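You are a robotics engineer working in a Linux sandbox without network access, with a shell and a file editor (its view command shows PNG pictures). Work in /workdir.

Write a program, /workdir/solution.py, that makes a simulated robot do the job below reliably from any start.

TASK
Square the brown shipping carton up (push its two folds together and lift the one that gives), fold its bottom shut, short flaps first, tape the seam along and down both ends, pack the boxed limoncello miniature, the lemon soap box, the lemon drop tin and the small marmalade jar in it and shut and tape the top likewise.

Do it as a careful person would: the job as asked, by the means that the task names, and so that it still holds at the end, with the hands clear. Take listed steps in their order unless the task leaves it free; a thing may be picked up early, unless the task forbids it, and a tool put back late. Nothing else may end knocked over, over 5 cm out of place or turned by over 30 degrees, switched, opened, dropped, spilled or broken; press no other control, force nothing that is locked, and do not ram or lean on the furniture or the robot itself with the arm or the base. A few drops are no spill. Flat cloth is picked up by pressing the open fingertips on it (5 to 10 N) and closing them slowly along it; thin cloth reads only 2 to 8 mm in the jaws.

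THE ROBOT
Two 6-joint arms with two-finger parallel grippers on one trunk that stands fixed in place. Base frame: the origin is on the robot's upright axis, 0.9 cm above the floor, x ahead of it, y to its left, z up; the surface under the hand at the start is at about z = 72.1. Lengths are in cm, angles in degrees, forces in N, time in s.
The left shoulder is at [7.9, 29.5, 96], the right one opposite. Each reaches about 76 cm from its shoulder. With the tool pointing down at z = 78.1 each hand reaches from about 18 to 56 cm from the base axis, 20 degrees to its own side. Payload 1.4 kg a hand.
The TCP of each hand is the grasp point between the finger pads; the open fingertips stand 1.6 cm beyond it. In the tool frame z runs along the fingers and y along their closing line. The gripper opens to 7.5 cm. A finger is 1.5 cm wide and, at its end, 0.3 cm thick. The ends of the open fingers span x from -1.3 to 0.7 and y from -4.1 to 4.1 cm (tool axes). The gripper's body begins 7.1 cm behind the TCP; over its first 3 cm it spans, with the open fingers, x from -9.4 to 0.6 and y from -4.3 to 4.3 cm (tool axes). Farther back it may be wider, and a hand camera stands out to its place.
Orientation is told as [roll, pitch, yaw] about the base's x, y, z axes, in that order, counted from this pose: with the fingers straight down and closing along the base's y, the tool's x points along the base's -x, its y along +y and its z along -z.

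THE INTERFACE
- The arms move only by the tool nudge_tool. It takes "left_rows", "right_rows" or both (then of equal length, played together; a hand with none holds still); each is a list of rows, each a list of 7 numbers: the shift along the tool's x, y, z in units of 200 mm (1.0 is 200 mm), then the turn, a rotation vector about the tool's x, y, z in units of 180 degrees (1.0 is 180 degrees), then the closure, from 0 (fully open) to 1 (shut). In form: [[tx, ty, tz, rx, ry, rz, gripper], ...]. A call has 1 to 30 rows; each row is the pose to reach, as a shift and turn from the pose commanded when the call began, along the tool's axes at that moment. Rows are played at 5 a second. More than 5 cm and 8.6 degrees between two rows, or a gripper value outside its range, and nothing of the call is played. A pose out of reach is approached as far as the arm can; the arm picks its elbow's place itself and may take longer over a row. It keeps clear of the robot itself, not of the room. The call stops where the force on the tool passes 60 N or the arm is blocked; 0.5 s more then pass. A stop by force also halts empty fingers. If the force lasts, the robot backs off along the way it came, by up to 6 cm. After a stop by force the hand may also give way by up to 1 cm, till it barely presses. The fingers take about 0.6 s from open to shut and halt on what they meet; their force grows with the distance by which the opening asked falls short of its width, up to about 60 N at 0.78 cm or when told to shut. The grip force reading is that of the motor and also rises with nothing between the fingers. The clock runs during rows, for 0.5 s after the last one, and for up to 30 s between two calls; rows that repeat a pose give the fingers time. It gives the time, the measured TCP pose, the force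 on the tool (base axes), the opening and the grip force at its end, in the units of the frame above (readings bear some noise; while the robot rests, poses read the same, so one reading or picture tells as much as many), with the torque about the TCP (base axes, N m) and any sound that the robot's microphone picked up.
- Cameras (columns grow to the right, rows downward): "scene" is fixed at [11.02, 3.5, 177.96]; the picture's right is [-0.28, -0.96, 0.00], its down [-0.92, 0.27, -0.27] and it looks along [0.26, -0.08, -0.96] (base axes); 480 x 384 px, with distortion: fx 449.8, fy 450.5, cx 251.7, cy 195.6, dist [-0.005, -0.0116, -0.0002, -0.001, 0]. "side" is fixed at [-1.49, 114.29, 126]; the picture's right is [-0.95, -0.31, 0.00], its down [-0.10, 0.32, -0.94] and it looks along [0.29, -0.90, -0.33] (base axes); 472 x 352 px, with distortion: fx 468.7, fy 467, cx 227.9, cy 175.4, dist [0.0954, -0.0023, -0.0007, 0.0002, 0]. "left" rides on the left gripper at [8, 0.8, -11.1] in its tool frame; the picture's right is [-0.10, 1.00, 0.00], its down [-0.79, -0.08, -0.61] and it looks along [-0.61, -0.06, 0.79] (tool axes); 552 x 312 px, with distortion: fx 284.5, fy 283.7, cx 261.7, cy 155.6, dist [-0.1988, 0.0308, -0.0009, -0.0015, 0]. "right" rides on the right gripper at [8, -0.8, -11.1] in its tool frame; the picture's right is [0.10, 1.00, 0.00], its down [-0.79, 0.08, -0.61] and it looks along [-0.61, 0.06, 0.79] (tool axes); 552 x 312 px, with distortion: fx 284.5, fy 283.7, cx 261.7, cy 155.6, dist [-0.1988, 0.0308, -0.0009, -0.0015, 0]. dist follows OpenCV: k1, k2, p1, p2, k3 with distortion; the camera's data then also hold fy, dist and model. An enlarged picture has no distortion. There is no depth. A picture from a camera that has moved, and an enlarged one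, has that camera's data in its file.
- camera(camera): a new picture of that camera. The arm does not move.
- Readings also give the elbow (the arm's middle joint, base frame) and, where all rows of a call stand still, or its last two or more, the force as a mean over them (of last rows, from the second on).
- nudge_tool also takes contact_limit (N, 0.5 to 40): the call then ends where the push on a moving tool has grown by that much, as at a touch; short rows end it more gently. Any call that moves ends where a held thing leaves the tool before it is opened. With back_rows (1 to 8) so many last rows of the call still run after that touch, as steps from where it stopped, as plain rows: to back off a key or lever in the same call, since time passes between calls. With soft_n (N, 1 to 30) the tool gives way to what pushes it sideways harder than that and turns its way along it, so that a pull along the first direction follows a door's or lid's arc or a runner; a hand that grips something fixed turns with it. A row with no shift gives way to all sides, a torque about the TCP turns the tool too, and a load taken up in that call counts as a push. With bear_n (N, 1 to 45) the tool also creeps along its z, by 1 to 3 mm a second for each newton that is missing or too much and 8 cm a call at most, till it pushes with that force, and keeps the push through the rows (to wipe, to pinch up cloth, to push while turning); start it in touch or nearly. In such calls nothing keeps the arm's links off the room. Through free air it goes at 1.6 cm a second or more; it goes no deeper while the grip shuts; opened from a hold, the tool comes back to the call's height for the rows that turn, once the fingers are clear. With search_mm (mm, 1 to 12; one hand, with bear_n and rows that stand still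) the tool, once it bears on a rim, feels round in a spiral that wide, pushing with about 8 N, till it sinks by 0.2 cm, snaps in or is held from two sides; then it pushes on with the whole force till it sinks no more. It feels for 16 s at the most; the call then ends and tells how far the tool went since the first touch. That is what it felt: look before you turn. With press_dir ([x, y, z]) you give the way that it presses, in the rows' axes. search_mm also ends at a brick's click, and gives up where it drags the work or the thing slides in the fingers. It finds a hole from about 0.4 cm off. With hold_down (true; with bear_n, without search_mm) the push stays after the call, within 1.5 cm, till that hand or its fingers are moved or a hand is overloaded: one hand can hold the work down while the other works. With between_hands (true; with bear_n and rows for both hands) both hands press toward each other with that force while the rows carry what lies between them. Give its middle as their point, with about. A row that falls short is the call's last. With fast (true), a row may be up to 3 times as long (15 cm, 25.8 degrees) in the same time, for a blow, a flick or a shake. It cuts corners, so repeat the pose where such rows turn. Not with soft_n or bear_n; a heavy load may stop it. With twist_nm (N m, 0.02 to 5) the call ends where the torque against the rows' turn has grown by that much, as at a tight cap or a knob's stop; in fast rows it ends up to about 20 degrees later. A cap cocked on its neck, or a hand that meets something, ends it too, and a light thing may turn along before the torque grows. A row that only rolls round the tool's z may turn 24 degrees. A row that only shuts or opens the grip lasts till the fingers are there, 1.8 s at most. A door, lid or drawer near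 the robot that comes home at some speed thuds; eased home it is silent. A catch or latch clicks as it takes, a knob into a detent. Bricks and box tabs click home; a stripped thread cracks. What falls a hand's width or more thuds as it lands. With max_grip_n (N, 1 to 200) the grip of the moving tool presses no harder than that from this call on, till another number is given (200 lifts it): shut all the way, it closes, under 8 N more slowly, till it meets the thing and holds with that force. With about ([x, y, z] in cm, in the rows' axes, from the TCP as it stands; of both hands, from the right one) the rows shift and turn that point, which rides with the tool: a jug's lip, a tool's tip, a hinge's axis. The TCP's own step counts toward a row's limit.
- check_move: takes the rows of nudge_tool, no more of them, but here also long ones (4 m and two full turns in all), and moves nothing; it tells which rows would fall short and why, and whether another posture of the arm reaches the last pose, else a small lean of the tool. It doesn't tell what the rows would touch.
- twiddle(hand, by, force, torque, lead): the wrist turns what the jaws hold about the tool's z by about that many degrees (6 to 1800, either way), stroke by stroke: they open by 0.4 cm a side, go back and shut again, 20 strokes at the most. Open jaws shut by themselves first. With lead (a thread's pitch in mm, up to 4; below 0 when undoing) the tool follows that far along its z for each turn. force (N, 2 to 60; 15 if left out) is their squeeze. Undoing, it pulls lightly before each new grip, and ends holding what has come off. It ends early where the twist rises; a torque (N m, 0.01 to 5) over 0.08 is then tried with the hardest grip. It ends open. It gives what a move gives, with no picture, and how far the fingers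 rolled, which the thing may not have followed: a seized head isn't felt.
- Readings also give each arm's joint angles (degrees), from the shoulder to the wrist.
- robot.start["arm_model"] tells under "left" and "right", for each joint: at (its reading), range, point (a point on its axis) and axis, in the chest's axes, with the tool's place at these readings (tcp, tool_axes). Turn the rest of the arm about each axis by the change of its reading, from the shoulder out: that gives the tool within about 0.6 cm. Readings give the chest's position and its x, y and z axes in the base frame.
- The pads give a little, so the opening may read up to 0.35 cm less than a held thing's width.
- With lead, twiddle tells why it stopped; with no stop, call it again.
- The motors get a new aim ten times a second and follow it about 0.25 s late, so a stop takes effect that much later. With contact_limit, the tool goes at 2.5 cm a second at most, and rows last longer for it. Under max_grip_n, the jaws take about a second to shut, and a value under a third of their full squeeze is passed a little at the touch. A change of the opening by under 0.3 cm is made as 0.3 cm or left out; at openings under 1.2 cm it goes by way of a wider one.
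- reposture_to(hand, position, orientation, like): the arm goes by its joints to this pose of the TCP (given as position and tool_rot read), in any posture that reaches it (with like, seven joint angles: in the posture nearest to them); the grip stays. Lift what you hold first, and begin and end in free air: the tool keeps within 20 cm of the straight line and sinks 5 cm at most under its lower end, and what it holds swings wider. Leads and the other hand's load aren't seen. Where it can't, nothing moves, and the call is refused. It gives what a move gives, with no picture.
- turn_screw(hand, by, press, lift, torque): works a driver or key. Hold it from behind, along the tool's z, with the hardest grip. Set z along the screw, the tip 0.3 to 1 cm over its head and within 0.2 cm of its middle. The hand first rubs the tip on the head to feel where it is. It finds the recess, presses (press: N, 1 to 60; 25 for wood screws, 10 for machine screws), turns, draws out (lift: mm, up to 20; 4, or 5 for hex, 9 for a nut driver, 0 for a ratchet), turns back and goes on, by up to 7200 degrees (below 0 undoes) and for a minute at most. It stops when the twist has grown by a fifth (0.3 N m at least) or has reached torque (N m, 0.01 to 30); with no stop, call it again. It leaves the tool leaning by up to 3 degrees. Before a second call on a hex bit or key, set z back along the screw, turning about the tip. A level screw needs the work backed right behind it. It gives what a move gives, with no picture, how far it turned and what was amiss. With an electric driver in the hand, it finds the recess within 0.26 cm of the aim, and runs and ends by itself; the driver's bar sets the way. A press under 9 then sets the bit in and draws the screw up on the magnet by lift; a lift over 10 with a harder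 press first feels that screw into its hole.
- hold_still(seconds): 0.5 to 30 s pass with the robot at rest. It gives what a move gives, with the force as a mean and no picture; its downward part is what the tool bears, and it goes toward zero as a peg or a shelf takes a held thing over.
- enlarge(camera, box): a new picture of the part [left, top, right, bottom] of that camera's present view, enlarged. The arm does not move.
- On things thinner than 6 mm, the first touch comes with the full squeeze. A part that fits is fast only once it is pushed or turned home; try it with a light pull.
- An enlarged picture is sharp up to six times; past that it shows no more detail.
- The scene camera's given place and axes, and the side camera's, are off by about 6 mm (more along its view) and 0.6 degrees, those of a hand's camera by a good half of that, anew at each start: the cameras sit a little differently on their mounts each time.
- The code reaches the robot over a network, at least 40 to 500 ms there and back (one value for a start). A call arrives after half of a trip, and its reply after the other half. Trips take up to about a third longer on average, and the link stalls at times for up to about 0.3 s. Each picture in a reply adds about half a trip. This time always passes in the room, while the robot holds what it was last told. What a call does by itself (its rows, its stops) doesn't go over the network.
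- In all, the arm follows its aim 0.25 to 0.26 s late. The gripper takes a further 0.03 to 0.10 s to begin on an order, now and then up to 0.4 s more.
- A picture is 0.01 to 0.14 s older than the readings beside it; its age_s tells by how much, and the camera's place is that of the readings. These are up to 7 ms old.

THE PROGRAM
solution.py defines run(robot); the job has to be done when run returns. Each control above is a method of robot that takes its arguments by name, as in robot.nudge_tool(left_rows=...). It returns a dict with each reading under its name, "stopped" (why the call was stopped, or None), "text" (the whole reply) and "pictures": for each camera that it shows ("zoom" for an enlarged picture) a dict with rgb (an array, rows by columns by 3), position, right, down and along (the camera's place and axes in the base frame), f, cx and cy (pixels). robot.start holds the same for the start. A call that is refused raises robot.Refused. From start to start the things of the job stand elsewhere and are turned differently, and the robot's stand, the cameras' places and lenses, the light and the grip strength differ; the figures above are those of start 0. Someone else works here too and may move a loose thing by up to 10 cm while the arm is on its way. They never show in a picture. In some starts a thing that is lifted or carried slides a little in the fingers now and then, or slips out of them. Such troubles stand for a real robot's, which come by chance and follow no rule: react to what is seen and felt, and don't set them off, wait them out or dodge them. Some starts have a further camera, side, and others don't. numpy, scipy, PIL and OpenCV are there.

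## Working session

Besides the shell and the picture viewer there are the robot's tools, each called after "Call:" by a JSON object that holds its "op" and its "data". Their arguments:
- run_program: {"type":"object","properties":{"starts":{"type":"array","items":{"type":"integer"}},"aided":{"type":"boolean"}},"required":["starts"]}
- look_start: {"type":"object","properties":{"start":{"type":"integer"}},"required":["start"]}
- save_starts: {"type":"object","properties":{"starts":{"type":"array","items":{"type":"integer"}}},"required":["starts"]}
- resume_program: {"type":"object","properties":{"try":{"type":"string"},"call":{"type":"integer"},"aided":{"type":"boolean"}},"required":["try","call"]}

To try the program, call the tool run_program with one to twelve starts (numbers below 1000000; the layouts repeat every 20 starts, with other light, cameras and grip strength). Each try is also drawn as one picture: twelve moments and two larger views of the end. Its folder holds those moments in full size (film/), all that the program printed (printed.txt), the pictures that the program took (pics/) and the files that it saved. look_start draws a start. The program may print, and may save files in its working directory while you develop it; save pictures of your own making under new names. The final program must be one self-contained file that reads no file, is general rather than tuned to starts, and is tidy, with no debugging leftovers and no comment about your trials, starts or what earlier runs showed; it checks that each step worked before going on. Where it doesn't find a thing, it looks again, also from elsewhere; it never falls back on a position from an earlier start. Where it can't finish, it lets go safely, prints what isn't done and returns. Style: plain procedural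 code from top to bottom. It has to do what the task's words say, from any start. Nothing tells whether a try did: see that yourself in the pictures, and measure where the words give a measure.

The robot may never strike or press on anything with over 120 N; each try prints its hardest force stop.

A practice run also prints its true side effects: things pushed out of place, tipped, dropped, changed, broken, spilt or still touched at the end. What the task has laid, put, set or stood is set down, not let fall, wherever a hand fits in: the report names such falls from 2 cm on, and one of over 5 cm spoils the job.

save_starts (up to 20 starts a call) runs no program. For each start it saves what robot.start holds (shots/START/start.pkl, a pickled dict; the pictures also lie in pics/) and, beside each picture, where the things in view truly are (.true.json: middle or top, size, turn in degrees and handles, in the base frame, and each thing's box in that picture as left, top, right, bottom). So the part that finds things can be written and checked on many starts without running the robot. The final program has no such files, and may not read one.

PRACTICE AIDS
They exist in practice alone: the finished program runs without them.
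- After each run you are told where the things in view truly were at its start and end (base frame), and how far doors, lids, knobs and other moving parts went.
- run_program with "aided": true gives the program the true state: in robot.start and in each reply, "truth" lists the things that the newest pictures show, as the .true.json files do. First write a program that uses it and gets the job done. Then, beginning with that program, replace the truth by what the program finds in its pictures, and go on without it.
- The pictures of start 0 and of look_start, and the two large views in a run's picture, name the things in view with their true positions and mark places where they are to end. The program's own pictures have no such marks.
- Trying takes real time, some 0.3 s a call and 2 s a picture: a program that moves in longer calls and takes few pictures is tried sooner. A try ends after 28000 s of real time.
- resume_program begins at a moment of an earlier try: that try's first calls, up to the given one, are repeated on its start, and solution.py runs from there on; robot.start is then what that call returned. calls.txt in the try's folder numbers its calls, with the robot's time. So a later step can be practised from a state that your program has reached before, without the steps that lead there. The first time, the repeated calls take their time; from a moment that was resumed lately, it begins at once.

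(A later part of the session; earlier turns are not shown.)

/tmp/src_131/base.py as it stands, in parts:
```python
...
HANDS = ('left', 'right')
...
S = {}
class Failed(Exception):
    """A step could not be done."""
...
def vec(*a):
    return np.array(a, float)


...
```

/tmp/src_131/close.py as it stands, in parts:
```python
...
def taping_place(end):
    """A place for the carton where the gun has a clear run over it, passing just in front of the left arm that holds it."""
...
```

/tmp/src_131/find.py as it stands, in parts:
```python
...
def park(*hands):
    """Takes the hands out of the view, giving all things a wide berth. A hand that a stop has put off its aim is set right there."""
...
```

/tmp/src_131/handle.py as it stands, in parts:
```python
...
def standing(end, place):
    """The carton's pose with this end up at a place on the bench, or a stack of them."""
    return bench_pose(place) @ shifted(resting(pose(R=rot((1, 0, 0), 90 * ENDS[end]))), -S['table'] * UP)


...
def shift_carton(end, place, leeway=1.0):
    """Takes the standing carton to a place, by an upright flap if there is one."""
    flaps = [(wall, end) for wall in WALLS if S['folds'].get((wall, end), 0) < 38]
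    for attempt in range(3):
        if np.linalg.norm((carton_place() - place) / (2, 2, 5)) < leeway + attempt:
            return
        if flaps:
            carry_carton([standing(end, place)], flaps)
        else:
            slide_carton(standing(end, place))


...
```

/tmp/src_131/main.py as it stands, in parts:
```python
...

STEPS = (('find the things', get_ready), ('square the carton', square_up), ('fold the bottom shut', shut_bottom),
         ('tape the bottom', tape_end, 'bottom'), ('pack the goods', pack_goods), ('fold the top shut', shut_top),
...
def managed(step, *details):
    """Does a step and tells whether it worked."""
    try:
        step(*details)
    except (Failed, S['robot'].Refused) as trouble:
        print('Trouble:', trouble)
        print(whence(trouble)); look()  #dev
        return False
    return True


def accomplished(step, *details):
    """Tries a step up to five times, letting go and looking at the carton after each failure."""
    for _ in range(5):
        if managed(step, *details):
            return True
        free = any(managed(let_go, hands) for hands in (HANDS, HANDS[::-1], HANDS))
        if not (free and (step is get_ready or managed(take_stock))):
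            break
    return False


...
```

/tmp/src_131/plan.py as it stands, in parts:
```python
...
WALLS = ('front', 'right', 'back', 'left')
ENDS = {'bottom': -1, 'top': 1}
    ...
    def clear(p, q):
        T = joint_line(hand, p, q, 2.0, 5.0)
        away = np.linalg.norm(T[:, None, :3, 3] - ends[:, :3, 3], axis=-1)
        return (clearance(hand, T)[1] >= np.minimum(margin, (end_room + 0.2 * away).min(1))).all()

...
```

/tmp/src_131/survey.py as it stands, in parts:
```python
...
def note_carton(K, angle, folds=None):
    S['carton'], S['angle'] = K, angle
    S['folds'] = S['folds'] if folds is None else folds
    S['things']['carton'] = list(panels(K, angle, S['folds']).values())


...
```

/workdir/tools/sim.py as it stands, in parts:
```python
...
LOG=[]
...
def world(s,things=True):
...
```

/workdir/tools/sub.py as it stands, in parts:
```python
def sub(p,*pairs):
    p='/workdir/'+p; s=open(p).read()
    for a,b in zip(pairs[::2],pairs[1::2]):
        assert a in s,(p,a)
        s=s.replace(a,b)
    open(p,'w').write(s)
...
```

View /tmp/m.png

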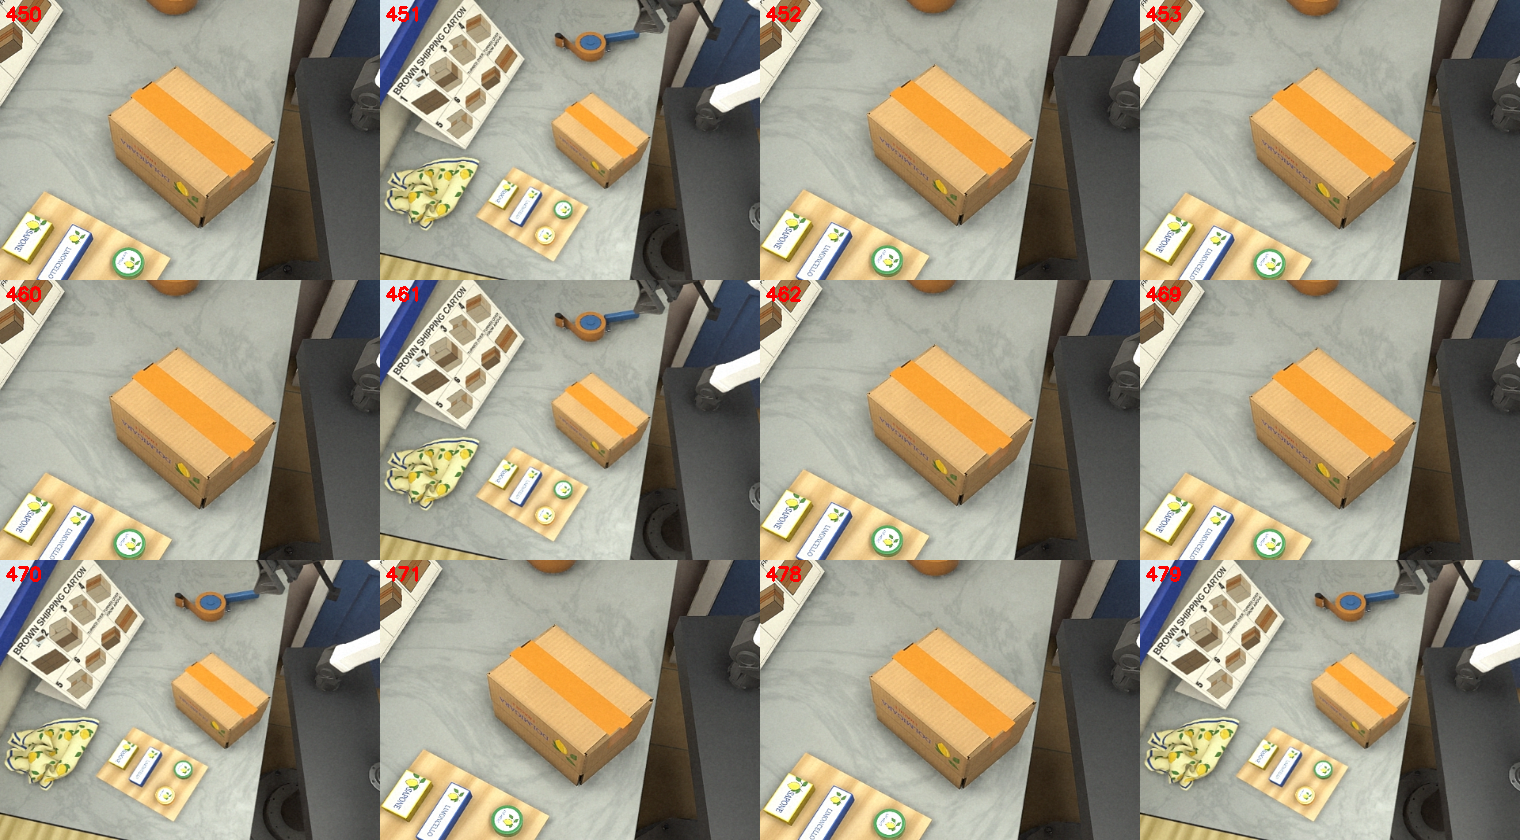

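```bash
cd /workdir && sed -n '/^def route/,/^def merits/p' src/plan.py; sed -n '/^def reachable/,/^def within_reach/p' src/base.py; grep -n -A8 "^def off_plate" src/base.py; sed -n 432,462p runs/130_start242/calls.txt | tr '\n' ';'; cat exp/all.py
```

```text
def route(hand, start, goal, margin):
    """Tool poses of a clear way between two poses, by up to two stations."""
    ends = np.array([start, goal])
    a, b = solve_arm(hand, ends)[0]
    end_room = clearance(hand, ends)[1] - 0.3

    def clear(p, q):
        T = joint_line(hand, p, q, 2.0, 5.0)
        away = np.linalg.norm(T[:, None, :3, 3] - ends[:, :3, 3], axis=-1)
        return (clearance(hand, T)[1] >= np.minimum(margin, (end_room + 0.2 * away).min(1))).all()

    def length(*way):
        return sum(np.linalg.norm((p - q) * vec(1, 1, 0.7, 0.4, 0.4, 0.25), axis=-1) for p, q in zip(way, way[1:]))

    way = [a, b]
    if not clear(a, b):
        dice = np.random.default_rng(0)
        stations = a + (b - a) * dice.random((900, 1)) + dice.normal(size=(900, 6)) * dice.uniform(4, 35, (900, 1))
        stations = np.clip(stations, JOINT_RANGE[:, 0] + vec(5, 5, 30, 5, 8, 5), JOINT_RANGE[:, 1] - 8)
        T = tool_pose(hand, stations)
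        stations = stations[(clearance(hand, T)[1] > margin) & (np.abs(solve_arm(hand, T)[0] - stations).max(1) < 1)]
        firsts, lasts = [], []
        for q in stations[np.argsort(length(a, stations, b))]:
            first, last = clear(a, q), clear(q, b)
            ways = [[a, q, b]] if first and last else [[a, q, p, b] for p in lasts[:5] if first] + [[a, p, q, b] for p in firsts[:5] if last]
            way = next((w for w in ways if len(w) == 3 or clear(w[1], w[2])), None)
            if way:
                break
            firsts, lasts = firsts + [q] * int(first), lasts + [q] * int(last)
        else:
            if margin < 1:
                raise Failed('no clear way for the %s hand' % hand)
            return route(hand, start, goal, margin - 1.5)
    return [T for p, q in zip(way, way[1:]) for T in joint_line(hand, p, q)]


def way_out(hand, margin):
    """Tool poses that lead a hand off the nearest things by the steepest way, till it is so far from them."""
    way, dice = [S['aim'][hand]], np.random.default_rng(0)
    while (now := clearance(hand, way[-1])[1]) < margin:
        steps = dice.normal(size=(300, 6))
        T = within_range(hand, solve_arm(hand, way[-1])[0] + steps / np.linalg.norm(steps, axis=1, keepdims=True) * vec(2, 2, 2.5, 3.5, 3.5, 4))
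        room, free = clearance(hand, T)
        k = np.argmax(free * (room > 3))
        if room[k] <= 3 or free[k] < now + 0.2:
            break
        way.append(T[k])
    return way


def travel(hand, goal, opening=None, margin=3.0):
    """Takes a hand through free air to a pose."""
    room, free = clearance(hand, goal, opening)
    if room < -15 or free < -1.5:
        raise Failed('the %s hand cannot reach where it should go' % hand)
    before = S['gap'][hand]
    S['gap'][hand] = max(before, opening or 0)
    way = route(hand, S['aim'][hand], goal, margin) + [goal]
    if S['held'][hand] is None:
        S['gap'][hand] = before if opening is None else opening
        play({hand: way})
    else:
        move(speed=10, turn_speed=24, **{hand: way})


def slanted(azimuths, leans, rolls):
    """All hand rotations with the fingers leaning so far from straight down toward these headings, and so rolled."""
    grid = np.stack(np.meshgrid(azimuths, -np.asarray(leans, float), rolls, indexing='ij'), -1).reshape(-1, 3)
    return Rotation.from_euler('ZYZ', grid, degrees=True).as_matrix() @ FINGERS_DOWN


def placed(points, R, spot=TIP):
    """Tool poses that put a spot of the hand at these points; for a stack of rotations, one row of poses for each."""
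    R = R[:, None] if R.ndim == 3 else R
    return pose(np.asarray(points, float) - R @ np.asarray(spot, float), R)


def merits(hand, paths, bonus=0.0, enough=2.5, **settings):
def reachable(hand, T):
    return (solve_arm(hand, T)[1] >= 1) & off_plate(hand, T)


def within_reach(hand, path):
254:def off_plate(hand, T):
255-    """Whether the arm keeps off the plate that it stands on, both truly and as its motors read."""
256-    _, middles, radii = arm_balls(hand, T, S['gap'][hand])
257-    return (box_distance(np.array([middles, balls_as_read(hand, T)[0]]), PLATE) - radii).min((0, -1)) >= S['leeway']
258-
259-
260-def reachable(hand, T):
261-    return (solve_arm(hand, T)[1] >= 1) & off_plate(hand, T)
262-
432 1046.6 s nudge_tool;433 1048.9 s nudge_tool;434 1050.6 s nudge_tool;435 1052.2 s nudge_tool;436 1053.7 s nudge_tool;437 1057.8 s nudge_tool;438 1060.7 s nudge_tool;439 1064.8 s nudge_tool;440 1066.3 s nudge_tool;441 1072.4 s nudge_tool;442 1079.6 s nudge_tool;443 1082.3 s nudge_tool;444 1087.0 s nudge_tool;445 1088.1 s nudge_tool;446 1090.5 s nudge_tool;447 1092.4 s nudge_tool;448 1093.9 s nudge_tool;449 1099.0 s nudge_tool;450 1099.4 s enlarge;451 1100.1 s camera;452 1100.7 s enlarge;453 1102.1 s enlarge;454 1103.5 s nudge_tool;455 1105.3 s nudge_tool;456 1106.4 s nudge_tool;457 1107.5 s nudge_tool;458 1109.2 s nudge_tool;459 1110.3 s nudge_tool;460 1110.7 s enlarge;461 1111.4 s camera;462 1112.0 s enlarge;#use base plan see spot find survey square handle tape close pack main dev
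whole_job = run
SEE_LEGS = True
def run(robot):
    import sys, contextlib
    with open('log.txt', 'w', buffering=1) as f, contextlib.redirect_stdout(f):
        try: whole_job(robot)
        except Exception as e: print('CRASH', repr(e), whence(e))
    lines = open('log.txt').read().split('\n')
    print('\n'.join(l[:150] for l in lines if l.startswith(('Trouble', 'CRASH', 'Not done', 'The carton'))))
```

```bash
cd /workdir && grep -n -B1 -A3 "^class Failed" src/base.py; grep -n "cannot reach\|no clear way" src/*.py; sed -n '/^def begin/,/^def /p' src/base.py; grep -n "shift_carton(" src/*.py; diff -r /tmp/src_131 src && echo unchanged
```

```text
17-
18:class Failed(Exception):
19-    """A step could not be done."""
20-
21-
src/base.py:272:        raise Failed('the %s hand cannot reach where it should go' % hand)
src/plan.py:94:                raise Failed('no clear way for the %s hand' % hand)
src/plan.py:117:        raise Failed('the %s hand cannot reach where it should go' % hand)
def begin(robot):
    S.clear()
    S['robot'] = robot
    note(robot.start)
    S['offsets'], S['shifts'] = dict.fromkeys(HANDS, np.zeros(6)), dict.fromkeys(HANDS, np.zeros(3))
    S['mounts'] = {camera: np.eye(4) for camera in HANDS + ('scene',)}
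    S['sent'] = {hand: read_pose(hand) for hand in HANDS}
    S['aim'] = {hand: measured(hand) for hand in HANDS}
    S['gap'] = {hand: FULL_GAP for hand in HANDS}
    S['held'] = {hand: None for hand in HANDS}
    S.update(things={}, poses={}, sizes={}, looks={}, folds={}, table=BENCH_HEIGHT, taped=None, slippery=False, leeway=1.6)

src/close.py:70:        shift_carton('bottom', taping_place('bottom'))
src/close.py:75:        shift_carton('bottom', taping_place('bottom'))
src/close.py:83:            shift_carton('top', free_place(vec(42, -18, -83), (4, 6, 8)))
src/close.py:91:        shift_carton('top', taping_place('top'))
src/close.py:100:        shift_carton(end, taping_place(end), 2.5)
src/handle.py:187:def shift_carton(end, place, leeway=1.0):
src/pack.py:213:    shift_carton('top', free_place(vec(43, -28, -80), (4, 4, 8)))
unchanged
```

```bash
cd /workdir && diff -r /tmp/src_131 src && python3 - <<'E'
exec(open('tools/sub.py').read())
sub('src/base.py','''    """A step could not be done."""
''','''    """A step could not be done."""


class Cramped(Failed):
    """An arm has no room for what it should do."""
''',"raise Failed('the %s hand cannot reach","raise Cramped('the %s hand cannot reach")
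sub('src/plan.py',"raise Failed('no clear way","raise Cramped('no clear way","raise Failed('the %s hand cannot reach","raise Cramped('the %s hand cannot reach")
sub('src/handle.py','''    flaps = [(wall, end) for wall in WALLS if S['folds'].get((wall, end), 0) < 38]
    for attempt in range(3):''','''    flaps = [(wall, end) for wall in WALLS if S['folds'].get((wall, end), 0) < 38]
    S['wanted'] = end, place
    for attempt in range(3):''')
sub('src/main.py','''STEPS = ((''','''def make_room(turn):
    """Takes the standing carton back to the place where it was last wanted, and turns it a little."""
    end, place = S['wanted']
    if ENDS[end] * S['carton'][2, 1] > 0.9:
        shift_carton(end, place - (0, 0, turn), 0.35)


STEPS = ((''','''        print('Trouble:', trouble)
''','''        print('Trouble:', trouble)
        S['cramped'] = isinstance(trouble, Cramped)
''','''def accomplished(step, *details):
    """Tries a step up to five times, letting go and looking at the carton after each failure."""
    for _ in range(5):
        if managed(step, *details):
            return True
        free = any(managed(let_go, hands) for hands in (HANDS, HANDS[::-1], HANDS))
        if not (free and (step is get_ready or managed(take_stock))):
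            break
    return False
''','''def recovered(step):
    """Lets go after a failure and looks at the carton; tells whether the work can go on."""
    free = any(managed(let_go, hands) for hands in (HANDS, HANDS[::-1], HANDS))
    return free and (step is get_ready or managed(take_stock))


def accomplished(step, *details):
    """Tries a step up to five times. Where an arm has no room in a repeated try, the carton is moved."""
    for attempt in range(5):
        if managed(step, *details):
            return True
        cramped = S['cramped'] and 0 < attempt < 4 and 'wanted' in S
        if not recovered(step):
            break
        if cramped and not (managed(make_room, 2 * attempt) or recovered(step)):
            break
    return False
''')
E
diff -r /tmp/src_131 src | grep -c '^>' ; cat > /tmp/t13.py <<'E'
import os,sys
os.environ['PARTS']='base plan see spot find survey square handle tape close pack main dev'
exec(open('/workdir/tools/lib.py').read()); exec(open('/workdir/tools/sim.py').read())
def see_carton(*a,**k): park(*HANDS)
_gap=gap
def gap(hand): return 0.25 if sys._getframe(1).f_code.co_name=='carry_carton' else _gap(hand)
shut={(w,'bottom'):90 for w in WALLS}
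for s in map(int,sys.argv[1:]):
    world(s); S['verbose']=0
    for _ in (0,1): note_carton(standing('bottom',vec(40,-20,-50)),88,shut)
    p0=taping_place('bottom'); S['wanted']='bottom',p0
    note_carton(standing('bottom',p0+(-2.5,-3.7,9)),88,shut); LOG.clear()
    print(s,accomplished(stand_carton,'top'),' '.join('%s.%s(%.1f,%.0f)'%(a[:6],h[0],f,m) for a,h,f,m in LOG),flush=True)
E
python3 /tmp/t13.py 2 12 1 13 2>&1 | cut -c1-200; python3 tools/build.py final; python3 -c "import solution"
```

```text
28
Traceback (most recent call last):
  File "main", line 56, in managed
  File "handle", line 243, in stand_carton
  File "handle", line 221, in lay_carton
  File "<string>", line 16, in travel
  File "plan", line 117, in travel
Cramped: the left hand cannot reach where it should go

During handling of the above exception, another exception occurred:

Traceback (most recent call last):
  File "/tmp/t13.py", line 13, in <module>
    print(s,accomplished(stand_carton,'top'),' '.join('%s.%s(%.1f,%.0f)'%(a[:6],h[0],f,m) for a,h,f,m in LOG),flush=True)
            ~~~~~~~~~~~~^^^^^^^^^^^^^^^^^^^^
  File "main", line 74, in accomplished
  File "main", line 57, in managed
TypeError: catching classes that do not inherit from BaseException is not allowed
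```

```bash
cd /workdir && sed -i 's/^_gap=gap/Ideal.Refused=KeyboardInterrupt\n_gap=gap/' /tmp/t13.py && (python3 /tmp/t13.py 2 12 2>&1 | cut -c1-200 > /tmp/o1.txt & python3 /tmp/t13.py 1 13 2>&1 | cut -c1-200 > /tmp/o2.txt; wait); cat /tmp/o1.txt /tmp/o2.txt; python3 tools/build.py final; python3 -c "import solution"; diff /tmp/solution_131.py solution.py; cp solution.py /tmp/solution_132.py
```

```text
Trouble: the left hand cannot reach where it should go
   FAILED [2] travel:117 < travel:16 < lay_carton:221 < stand_carton:243
Trouble: the left hand cannot reach where it should go
   FAILED [8] travel:117 < travel:16 < lay_carton:221 < stand_carton:243
2 True lay_ca.l(-2.0,8) lay_ca.l(-2.0,8) slide_.l(2.3,34) lay_ca.r(-0.3,5) lay_ca.l(0.7,12) lay_ca.r(0.7,10) plan_c.r(1.4,9)
12 True lay_ca.l(0.4,21) lay_ca.r(-1.4,5) plan_c.r(2.0,18)
1 True lay_ca.l(-1.2,13) lay_ca.r(-0.3,3) plan_c.r(1.1,6)
Trouble: the left hand cannot reach where it should go
   FAILED [2] travel:117 < travel:16 < lay_carton:221 < stand_carton:243
Trouble: the left hand cannot reach where it should go
   FAILED [8] travel:117 < travel:16 < lay_carton:221 < stand_carton:243
13 True lay_ca.l(-1.8,13) lay_ca.l(-1.8,13) slide_.l(2.3,41) lay_ca.l(0.9,15) lay_ca.r(0.7,6) plan_c.r(1.4,13)
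21a22,25
> class Cramped(Failed):
>     """An arm has no room for what it should do."""
> 
> 
271c275
<         raise Failed('the %s hand cannot reach where it should go' % hand)
---
>         raise Cramped('the %s hand cannot reach where it should go' % hand)
523c527
<                 raise Failed('no clear way for the %s hand' % hand)
---
>                 raise Cramped('no clear way for the %s hand' % hand)
546c550
<         raise Failed('the %s hand cannot reach where it should go' % hand)
---
>         raise Cramped('the %s hand cannot reach where it should go' % hand)
1621a1626
>     S['wanted'] = end, place
2497a2503,2509
> def make_room(turn):
>     """Takes the standing carton back to the place where it was last wanted, and turns it a little."""
>     end, place = S['wanted']
>     if ENDS[end] * S['carton'][2, 1] > 0.9:
>         shift_carton(end, place - (0, 0, turn), 0.35)
> 
> 
2508a2521
>         S['cramped'] = isinstance(trouble, Cramped)
2512a2526,2531
> def recovered(step):
>     """Lets go after a failure and looks at the carton; tells whether the work can go on."""
>     free = any(managed(let_go, hands) for hands in (HANDS, HANDS[::-1], HANDS))
>     return free and (step is get_ready or managed(take_stock))
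> 
> 
2514,2515c2533,2534
<     """Tries a step up to five times, letting go and looking at the carton after each failure."""
<     for _ in range(5):
---
>     """Tries a step up to five times. Where an arm has no room in a repeated try, the carton is moved."""
>     for attempt in range(5):
2518,2519c2537,2540
<         free = any(managed(let_go, hands) for hands in (HANDS, HANDS[::-1], HANDS))
<         if not (free and (step is get_ready or managed(take_stock))):
---
>         cramped = S['cramped'] and 0 < attempt < 4 and 'wanted' in S
>         if not recovered(step):
>             break
>         if cramped and not (managed(make_room, 2 * attempt) or recovered(step)):
```

Call:
{"op": "run_program", "data": {"starts": [242,219,262,263,264,265,266,269,270,271,275,278]}}

```text
start 242: the program ran to its end; ended at 2060 s after 921 calls; force stops 0; side effects: none; picture: runs/131_start242/film.png
truly, at the start (base frame, cm): brown shipping carton middle [34.8, -30.2, 72.5], turned -95.0 degrees; boxed limoncello miniature middle [58.3, -7.5, 75.1], turned 59.0 degrees; brown shipping carton inside top [30.3, -29.8, 80.2], turned -95.0 degrees; lemon soap box middle [64.9, -11.9, 74.7], turned 59.0 degrees; lemon drop tin middle [47.7, -5.9, 74.6], turned 56.0 degrees; small marmalade jar middle [52.9, 1.8, 75.1], turned 56.0 degrees; terracotta tile middle [54.9, 40.3, 72.8], turned 78.0 degrees; brown shipping carton left bottom flap middle [26.6, -25.9, 73.2], turned to 0.0 degrees (shut 90.0, open 0.0); brown shipping carton front bottom flap middle [25.9, -29.4, 72.5], turned to 0.0 degrees (shut 90.0, open 0.0); brown shipping carton left wall middle [35.1, -26.7, 73.2], turned to 2.0 degrees (shut 90.0, open 0.0); brown shipping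 carton back bottom flap middle [24.6, -44.3, 73.4], turned to 0.0 degrees (shut 90.0, open 0.0); brown shipping carton left top flap middle [43.5, -27.4, 73.2], turned to 0.0 degrees (shut 90.0, open 0.0); brown shipping carton back wall middle [33.5, -45.1, 73.4], turned to 178.0 degrees (shut 90.0, open 0.0); brown shipping carton front top flap middle [43.6, -30.9, 72.5], turned to 0.0 degrees (shut 90.0, open 0.0); brown shipping carton back top flap middle [42.3, -45.9, 73.4], turned to 0.0 degrees (shut 90.0, open 0.0); folded blue t-shirt middle [73.7, 35.1, 77.5], turned -102.0 degrees
truly, at the end (base frame, cm): brown shipping carton middle [43.4, -15.9, 77.6], turned -51.0 degrees; boxed limoncello miniature middle [40.3, -15.7, 74.9], turned 130.0 degrees; brown shipping carton inside top [37.4, -20.7, 73.1], turned -51.0 degrees; lemon soap box middle [33.2, -18.1, 74.6], turned 139.0 degrees; lemon drop tin middle [33.7, -17.8, 77.6], turned -123.0 degrees; small marmalade jar middle [38.0, -23.0, 74.9], turned 43.0 degrees; brown shipping carton back top flap middle [34.8, -23.6, 82.6], turned to 90.2 degrees (shut 90.0, open 0.0); brown shipping carton right top flap middle [42.1, -26.8, 82.3], turned to 90.0 degrees (shut 90.0, open 0.0); brown shipping carton back wall middle [31.8, -26.0, 77.6], turned to 92.5 degrees (shut 90.0, open 0.0); brown shipping carton front top flap middle [40.4, -18.3, 82.6], turned to 90.3 degrees (shut 90.0, open 0.0); brown shipping carton left top flap middle [33.1, -15.1, 82.3], turned to 90.0 degrees (shut 90.0, open 0.0)
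truly, parts that move: brown shipping carton left bottom flap turns from 90 (shut) to 0 (open) degrees: 0 at the start, -0.2 to 158.3 on the way, 89.7 at the end; brown shipping carton front bottom flap turns from 90 (shut) to 0 (open) degrees: 0 at the start, -2.4 to 90.4 on the way, 90 at the end; brown shipping carton left wall turns from 90 (shut) to 0 (open) degrees: 2 at the start, 2 to 135 on the way, 87.5 at the end; brown shipping carton back bottom flap turns from 90 (shut) to 0 (open) degrees: 0 at the start, -2.4 to 90.4 on the way, 90 at the end; brown shipping carton left top flap turns from 90 (shut) to 0 (open) degrees: 0 at the start, -58 to 107 on the way, 90 at the end; brown shipping carton back wall turns from 90 (shut) to 0 (open) degrees: 178 at the start, 45 to 178 on the way, 92.5 at the end; brown shipping carton front top flap turns from 90 (shut) to 0 (open) degrees: 0 at the start, -1.7 to 90.3 on the way, 90.3 at the end; brown shipping carton back top flap turns from 90 (shut) to 0 (open) degrees: 0 at the start, -2.3 to 90.3 on the way, 90.2 at the end
The carton is packed, and taped at both ends.

start 219: the program ran to its end; ended at 2043 s after 1113 calls; force stops 0; side effects: none; picture: runs/131_start219/film.png
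truly, at the start (base frame, cm): brown shipping carton middle [39.6, -8.4, 72.7], turned -61.0 degrees; boxed limoncello miniature middle [43.8, 19.7, 75.1], turned 126.0 degrees; brown shipping carton inside top [35.7, -10.5, 80.4], turned -61.0 degrees; lemon soap box middle [51.0, 24.4, 74.7], turned 126.0 degrees; lemon drop tin middle [37.7, 9.7, 74.9], turned 123.0 degrees; small marmalade jar middle [32.2, 18.1, 75.4], turned 123.0 degrees; brown shipping carton left bottom flap middle [30.4, -9.4, 73.3], turned to 0.0 degrees (shut 90.0, open 0.0); brown shipping carton front bottom flap middle [31.8, -12.7, 72.7], turned to 0.0 degrees (shut 90.0, open 0.0); brown shipping carton left wall middle [37.9, -5.3, 73.3], turned to 2.0 degrees (shut 90.0, open 0.0); order board middle [42.1, 18.6, 72.9], turned 123.0 degrees; brown shipping carton back bottom flap middle [39.0, -25.8, 73.6], turned to 0.0 degrees (shut 90.0, open 0.0); brown shipping carton left top flap middle [45.3, -1.2, 73.3], turned to 0.0 degrees (shut 90.0, open 0.0); brown shipping carton back wall middle [46.8, -21.5, 73.6], turned to 178.0 degrees (shut 90.0, open 0.0); brown shipping carton front top flap middle [47.3, -4.1, 72.7], turned to 0.0 degrees (shut 90.0, open 0.0); brown shipping carton back top flap middle [54.6, -17.2, 73.6], turned to 0.0 degrees (shut 90.0, open 0.0); brown shipping carton right top flap middle [55.9, -20.4, 72.9], turned to -0.0 degrees (shut 90.0, open 0.0)
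truly, at the end (base frame, cm): brown shipping carton middle [53.7, -6.0, 77.7], turned -42.0 degrees; boxed limoncello miniature middle [50.0, -7.0, 74.9], turned 140.0 degrees; brown shipping carton inside top [48.5, -11.7, 73.3], turned -42.0 degrees; lemon soap box middle [43.9, -9.3, 74.6], turned 137.0 degrees; lemon drop tin middle [44.2, -9.4, 77.7], turned 139.0 degrees; small marmalade jar middle [48.8, -13.7, 75.2], turned -26.0 degrees
truly, parts that move: brown shipping carton left bottom flap turns from 90 (shut) to 0 (open) degrees: 0 at the start, -0.6 to 153.2 on the way, 89.7 at the end; brown shipping carton front bottom flap turns from 90 (shut) to 0 (open) degrees: 0 at the start, -3.7 to 90.3 on the way, 90 at the end; brown shipping carton left wall turns from 90 (shut) to 0 (open) degrees: 2 at the start, 2 to 135 on the way, 87.6 at the end; brown shipping carton back bottom flap turns from 90 (shut) to 0 (open) degrees: 0 at the start, -4.2 to 90.3 on the way, 90 at the end; brown shipping carton left top flap turns from 90 (shut) to 0 (open) degrees: 0 at the start, -57.7 to 113.2 on the way, 90 at the end; brown shipping carton back wall turns from 90 (shut) to 0 (open) degrees: 178 at the start, 45 to 178 on the way, 92.4 at the end; brown shipping carton front top flap turns from 90 (shut) to 0 (open) degrees: 0 at the start, -3.9 to 90.3 on the way, 90.3 at the end; brown shipping carton back top flap turns from 90 (shut) to 0 (open) degrees: 0 at the start, -2.1 to 89.9 on the way, 89.8 at the end
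The carton is packed, and taped at both ends.

start 262: the program ran to its end; ended at 1889 s after 984 calls; force stops 0; side effects: none; picture: runs/131_start262/film.png
truly, at the start (base frame, cm): brown shipping carton middle [34.8, -30.2, 72.5], turned -95.0 degrees; boxed limoncello miniature middle [58.3, -7.5, 75.1], turned 59.0 degrees; brown shipping carton inside top [30.3, -29.8, 80.2], turned -95.0 degrees; lemon soap box middle [64.9, -11.9, 74.7], turned 59.0 degrees; lemon drop tin middle [47.7, -5.9, 74.6], turned 56.0 degrees; small marmalade jar middle [52.9, 1.8, 75.1], turned 56.0 degrees; brown shipping carton left wall middle [35.1, -26.7, 73.2], turned to 2.0 degrees (shut 90.0, open 0.0); brown shipping carton back wall middle [33.5, -45.1, 73.4], turned to 178.0 degrees (shut 90.0, open 0.0); brown shipping carton front top flap middle [43.6, -30.9, 72.5], turned to 0.0 degrees (shut 90.0, open 0.0); brown shipping carton left top flap middle [43.5, -27.4, 73.2], turned to 0.0 degrees (shut 90.0, open 0.0); brown shipping carton back top flap middle [42.3, -45.9, 73.4], turned to 0.0 degrees (shut 90.0, open 0.0); brown shipping carton front bottom flap middle [25.9, -29.4, 72.5], turned to 0.0 degrees (shut 90.0, open 0.0); brown shipping carton left bottom flap middle [26.6, -25.9, 73.2], turned to 0.0 degrees (shut 90.0, open 0.0); brown shipping carton back bottom flap middle [24.6, -44.3, 73.4], turned to 0.0 degrees (shut 90.0, open 0.0); terracotta tile middle [54.9, 40.3, 72.8], turned 78.0 degrees; folded blue t-shirt middle [73.7, 35.1, 77.5], turned -102.0 degrees
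truly, at the end (base frame, cm): brown shipping carton middle [43.5, -15.4, 77.6], turned -51.0 degrees; boxed limoncello miniature middle [40.2, -15.5, 75.0], turned 132.0 degrees; brown shipping carton inside top [37.5, -20.2, 73.1], turned -51.0 degrees; lemon soap box middle [33.2, -17.2, 74.6], turned 129.0 degrees; lemon drop tin middle [33.9, -17.4, 77.6], turned -112.0 degrees; small marmalade jar middle [38.2, -23.1, 74.9], turned -112.0 degrees; brown shipping carton back top flap middle [34.9, -23.2, 82.6], turned to 90.3 degrees (shut 90.0, open 0.0); brown shipping carton right top flap middle [42.3, -26.3, 82.3], turned to 90.0 degrees (shut 90.0, open 0.0); brown shipping carton back wall middle [32.0, -25.6, 77.6], turned to 92.4 degrees (shut 90.0, open 0.0); brown shipping carton front top flap middle [40.5, -17.8, 82.6], turned to 90.3 degrees (shut 90.0, open 0.0)
truly, parts that move: brown shipping carton left wall turns from 90 (shut) to 0 (open) degrees: 2 at the start, 2 to 135 on the way, 87.6 at the end; brown shipping carton back wall turns from 90 (shut) to 0 (open) degrees: 178 at the start, 45 to 178 on the way, 92.4 at the end; brown shipping carton front top flap turns from 90 (shut) to 0 (open) degrees: 0 at the start, -1.8 to 90.3 on the way, 90.3 at the end; brown shipping carton left top flap turns from 90 (shut) to 0 (open) degrees: 0 at the start, -57.9 to 106.9 on the way, 90 at the end; brown shipping carton back top flap turns from 90 (shut) to 0 (open) degrees: 0 at the start, -2.3 to 90.3 on the way, 90.3 at the end; brown shipping carton front bottom flap turns from 90 (shut) to 0 (open) degrees: 0 at the start, -5.1 to 90.3 on the way, 90 at the end; brown shipping carton left bottom flap turns from 90 (shut) to 0 (open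) degrees: 0 at the start, 0 to 157.8 on the way, 89.7 at the end; brown shipping carton back bottom flap turns from 90 (shut) to 0 (open) degrees: 0 at the start, -5 to 90.3 on the way, 90 at the end
The carton is packed, and taped at both ends.

start 263: the program ran to its end; ended at 2054 s after 1051 calls; force stops 0; side effects: none; picture: runs/131_start263/film.png
truly, at the start (base frame, cm): brown shipping carton middle [37.4, -17.9, 73.1], turned -74.0 degrees; boxed limoncello miniature middle [49.3, 16.1, 75.5], turned -150.0 degrees; brown shipping carton inside top [33.1, -19.1, 80.7], turned -74.0 degrees; lemon soap box middle [45.3, 24.0, 75.1], turned -150.0 degrees; lemon drop tin middle [58.5, 8.6, 75.2], turned -153.0 degrees; small marmalade jar middle [50.0, 4.2, 75.7], turned -153.0 degrees; brown shipping carton left bottom flap middle [28.2, -16.8, 73.7], turned to 0.0 degrees (shut 90.0, open 0.0); brown shipping carton front bottom flap middle [28.8, -20.3, 73.1], turned to 0.0 degrees (shut 90.0, open 0.0); brown shipping carton left wall middle [36.4, -14.5, 73.7], turned to 2.0 degrees (shut 90.0, open 0.0); brown shipping carton back bottom flap middle [33.0, -34.7, 74.0], turned to 0.0 degrees (shut 90.0, open 0.0); brown shipping carton left top flap middle [44.6, -12.1, 73.7], turned to 0.0 degrees (shut 90.0, open 0.0); brown shipping carton front top flap middle [45.9, -15.4, 73.1], turned to 0.0 degrees (shut 90.0, open 0.0); brown shipping carton back wall middle [41.5, -32.3, 74.0], turned to 178.0 degrees (shut 90.0, open 0.0); terracotta tile middle [41.5, 59.3, 73.3], turned -94.0 degrees; brown shipping carton back top flap middle [50.0, -29.8, 74.0], turned to 0.0 degrees (shut 90.0, open 0.0); folded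 blue t-shirt middle [60.8, 57.1, 78.0], turned -94.0 degrees
truly, at the end (base frame, cm): brown shipping carton middle [52.6, -10.5, 78.1], turned -44.0 degrees; boxed limoncello miniature middle [48.9, -11.4, 75.3], turned 137.0 degrees; brown shipping carton inside top [47.2, -16.0, 73.7], turned -44.0 degrees; lemon soap box middle [42.6, -13.4, 75.0], turned 134.0 degrees; lemon drop tin middle [43.3, -13.3, 77.9], turned -136.0 degrees; small marmalade jar middle [47.5, -18.4, 75.4], turned -180.0 degrees; brown shipping carton back top flap middle [44.7, -19.0, 83.2], turned to 90.3 degrees (shut 90.0, open 0.0)
truly, parts that move: brown shipping carton left bottom flap turns from 90 (shut) to 0 (open) degrees: 0 at the start, -0.4 to 153.9 on the way, 89.7 at the end; brown shipping carton front bottom flap turns from 90 (shut) to 0 (open) degrees: 0 at the start, -4.4 to 90.3 on the way, 90 at the end; brown shipping carton left wall turns from 90 (shut) to 0 (open) degrees: 2 at the start, 2 to 135 on the way, 89.1 at the end; brown shipping carton back bottom flap turns from 90 (shut) to 0 (open) degrees: 0 at the start, -4.4 to 90.3 on the way, 90 at the end; brown shipping carton left top flap turns from 90 (shut) to 0 (open) degrees: 0 at the start, -50.4 to 108 on the way, 90 at the end; brown shipping carton front top flap turns from 90 (shut) to 0 (open) degrees: 0 at the start, -2.8 to 90.3 on the way, 90.3 at the end; brown shipping carton back wall turns from 90 (shut) to 0 (open) degrees: 178 at the start, 45 to 178 on the way, 90.9 at the end; brown shipping carton back top flap turns from 90 (shut) to 0 (open) degrees: 0 at the start, -5.5 to 90.3 on the way, 90.3 at the end
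The carton is packed, and taped at both ends.

start 264: the program ran to its end; ended at 1877 s after 1052 calls; force stops 0; side effects: none; picture: runs/131_start264/film.png
truly, at the start (base frame, cm): brown shipping carton middle [44.4, -10.2, 73.2], turned -69.0 degrees; boxed limoncello miniature middle [47.5, 25.9, 75.8], turned 169.0 degrees; brown shipping carton inside top [40.2, -11.8, 80.9], turned -69.0 degrees; lemon soap box middle [49.3, 33.6, 75.4], turned 169.0 degrees; lemon drop tin middle [49.8, 15.3, 75.4], turned 166.0 degrees; small marmalade jar middle [40.5, 17.5, 75.8], turned 166.0 degrees; order board middle [47.0, 24.1, 73.4], turned 166.0 degrees; brown shipping carton left bottom flap middle [35.2, -10.0, 73.8], turned to 0.0 degrees (shut 90.0, open 0.0); brown shipping carton front bottom flap middle [36.1, -13.4, 73.2], turned to 0.0 degrees (shut 90.0, open 0.0); brown shipping carton left wall middle [43.1, -6.9, 73.8], turned to 2.0 degrees (shut 90.0, open 0.0); brown shipping carton back bottom flap middle [41.6, -27.4, 74.1], turned to 0.0 degrees (shut 90.0, open 0.0); brown shipping carton left top flap middle [51.0, -3.8, 73.8], turned to 0.0 degrees (shut 90.0, open 0.0); brown shipping carton front top flap middle [52.6, -6.9, 73.2], turned to 0.0 degrees (shut 90.0, open 0.0); brown shipping carton right bottom flap middle [43.2, -30.5, 73.4], turned to -0.0 degrees (shut 90.0, open 0.0); brown shipping carton back wall middle [49.9, -24.1, 74.1], turned to 178.0 degrees (shut 90.0, open 0.0); brown shipping carton back top flap middle [58.1, -20.9, 74.1], turned to 0.0 degrees (shut 90.0, open 0.0)
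truly, at the end (base frame, cm): brown shipping carton middle [53.9, -6.2, 78.2], turned -42.0 degrees; boxed limoncello miniature middle [50.4, -6.5, 75.6], turned 138.0 degrees; brown shipping carton inside top [48.8, -11.9, 73.8], turned -42.0 degrees; lemon soap box middle [44.0, -9.9, 75.3], turned 146.0 degrees; lemon drop tin middle [44.2, -9.6, 78.3], turned -72.0 degrees; small marmalade jar middle [49.4, -14.0, 75.5], turned 136.0 degrees
truly, parts that move: brown shipping carton left bottom flap turns from 90 (shut) to 0 (open) degrees: 0 at the start, -0.6 to 155.5 on the way, 89.7 at the end; brown shipping carton front bottom flap turns from 90 (shut) to 0 (open) degrees: 0 at the start, -5.5 to 90.3 on the way, 90 at the end; brown shipping carton left wall turns from 90 (shut) to 0 (open) degrees: 2 at the start, 2 to 135 on the way, 88.6 at the end; brown shipping carton back bottom flap turns from 90 (shut) to 0 (open) degrees: 0 at the start, -5.4 to 90.3 on the way, 90 at the end; brown shipping carton left top flap turns from 90 (shut) to 0 (open) degrees: 0 at the start, -48.9 to 110.9 on the way, 90 at the end; brown shipping carton front top flap turns from 90 (shut) to 0 (open) degrees: 0 at the start, -4.3 to 90.3 on the way, 90.3 at the end; brown shipping carton right bottom flap turns from 90 (shut) to 0 (open) degrees: -0 at the start, -6.7 to 155.8 on the way, 89.7 at the end; brown shipping carton back wall turns from 90 (shut) to 0 (open) degrees: 178 at the start, 45 to 178 on the way, 91.4 at the end
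The carton is packed, and taped at both ends.

start 265: the program ran to its end; ended at 1945 s after 984 calls; force stops 0; side effects: none; picture: runs/131_start265/film.png
truly, at the start (base frame, cm): brown shipping carton middle [37.1, -18.7, 72.6], turned -70.0 degrees; boxed limoncello miniature middle [50.4, 20.4, 75.1], turned -143.0 degrees; brown shipping carton inside top [32.9, -20.2, 80.2], turned -70.0 degrees; lemon soap box middle [45.8, 27.2, 74.7], turned -143.0 degrees; lemon drop tin middle [59.7, 14.4, 74.6], turned -146.0 degrees; small marmalade jar middle [52.6, 9.6, 75.2], turned -146.0 degrees; brown shipping carton left wall middle [35.9, -15.4, 73.2], turned to 2.0 degrees (shut 90.0, open 0.0); brown shipping carton left bottom flap middle [27.9, -18.3, 73.2], turned to 0.0 degrees (shut 90.0, open 0.0); brown shipping carton front bottom flap middle [28.8, -21.7, 72.6], turned to 0.0 degrees (shut 90.0, open 0.0); brown shipping carton left top flap middle [43.9, -12.5, 73.2], turned to 0.0 degrees (shut 90.0, open 0.0); brown shipping carton front top flap middle [45.5, -15.6, 72.6], turned to 0.0 degrees (shut 90.0, open 0.0); brown shipping carton back wall middle [42.3, -32.8, 73.5], turned to 178.0 degrees (shut 90.0, open 0.0); terracotta tile middle [44.6, 61.1, 72.8], turned -98.0 degrees; brown shipping carton back bottom flap middle [33.9, -35.8, 73.5], turned to 0.0 degrees (shut 90.0, open 0.0); brown shipping carton back top flap middle [50.6, -29.7, 73.5], turned to 0.0 degrees (shut 90.0, open 0.0); folded blue t-shirt middle [63.7, 57.4, 77.5], turned -98.0 degrees
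truly, at the end (base frame, cm): brown shipping carton middle [53.6, -6.2, 77.6], turned -42.0 degrees; boxed limoncello miniature middle [50.4, -6.9, 75.0], turned -37.0 degrees; brown shipping carton inside top [48.4, -11.9, 73.2], turned -42.0 degrees; lemon soap box middle [43.9, -9.6, 74.6], turned 138.0 degrees; lemon drop tin middle [44.6, -10.0, 77.5], turned -143.0 degrees; small marmalade jar middle [48.7, -14.1, 75.0], turned -131.0 degrees
truly, parts that move: brown shipping carton left wall turns from 90 (shut) to 0 (open) degrees: 2 at the start, 2 to 135 on the way, 87.7 at the end; brown shipping carton left bottom flap turns from 90 (shut) to 0 (open) degrees: 0 at the start, -0.1 to 154.6 on the way, 89.7 at the end; brown shipping carton front bottom flap turns from 90 (shut) to 0 (open) degrees: 0 at the start, -3.9 to 90.3 on the way, 90 at the end; brown shipping carton left top flap turns from 90 (shut) to 0 (open) degrees: 0 at the start, -36.8 to 109.2 on the way, 90 at the end; brown shipping carton front top flap turns from 90 (shut) to 0 (open) degrees: 0 at the start, -2.7 to 90.3 on the way, 90.3 at the end; brown shipping carton back wall turns from 90 (shut) to 0 (open) degrees: 178 at the start, 45 to 178 on the way, 92.3 at the end; brown shipping carton back bottom flap turns from 90 (shut) to 0 (open) degrees: 0 at the start, -4.5 to 90.3 on the way, 90 at the end; brown shipping carton back top flap turns from 90 (shut) to 0 (open) degrees: 0 at the start, -5.1 to 90.3 on the way, 90.3 at the end
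The carton is packed, and taped at both ends.

start 266: the program ran to its end; ended at 2107 s after 1041 calls; force stops 0; side effects: none; picture: runs/131_start266/film.png
truly, at the start (base frame, cm): brown shipping carton middle [39.4, -16.5, 72.9], turned -81.0 degrees; boxed limoncello miniature middle [44.5, 16.3, 75.5], turned -146.0 degrees; brown shipping carton inside top [35.0, -17.1, 80.6], turned -81.0 degrees; lemon soap box middle [39.8, 23.9, 75.1], turned -146.0 degrees; lemon drop tin middle [54.1, 9.4, 74.9], turned -149.0 degrees; small marmalade jar middle [46.3, 4.6, 75.7], turned -149.0 degrees; terracotta tile middle [45.5, 58.8, 73.2], turned -92.0 degrees; brown shipping carton left bottom flap middle [30.4, -14.3, 73.6], turned to 0.0 degrees (shut 90.0, open 0.0); brown shipping carton front bottom flap middle [30.6, -17.8, 72.9], turned to 0.0 degrees (shut 90.0, open 0.0); brown shipping carton left wall middle [38.8, -13.0, 73.6], turned to 2.0 degrees (shut 90.0, open 0.0); brown shipping carton back bottom flap middle [32.9, -32.6, 73.8], turned to 0.0 degrees (shut 90.0, open 0.0); brown shipping carton back wall middle [41.6, -31.3, 73.8], turned to 178.0 degrees (shut 90.0, open 0.0); brown shipping carton left top flap middle [47.2, -11.7, 73.6], turned to 0.0 degrees (shut 90.0, open 0.0); folded blue t-shirt middle [64.9, 57.3, 77.9], turned -92.0 degrees; brown shipping carton front top flap middle [48.1, -15.1, 72.9], turned to 0.0 degrees (shut 90.0, open 0.0); folded blue t-shirt middle [64.9, 56.7, 75.8], turned -91.0 degrees
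truly, at the end (base frame, cm): brown shipping carton middle [54.9, -11.7, 78.0], turned -45.0 degrees; boxed limoncello miniature middle [51.8, -12.0, 75.5], turned -43.0 degrees; brown shipping carton inside top [49.5, -17.2, 73.5], turned -45.0 degrees; lemon soap box middle [45.0, -14.6, 75.0], turned -45.0 degrees; lemon drop tin middle [45.2, -14.9, 78.0], turned -119.0 degrees; small marmalade jar middle [49.8, -19.7, 75.5], turned 140.0 degrees
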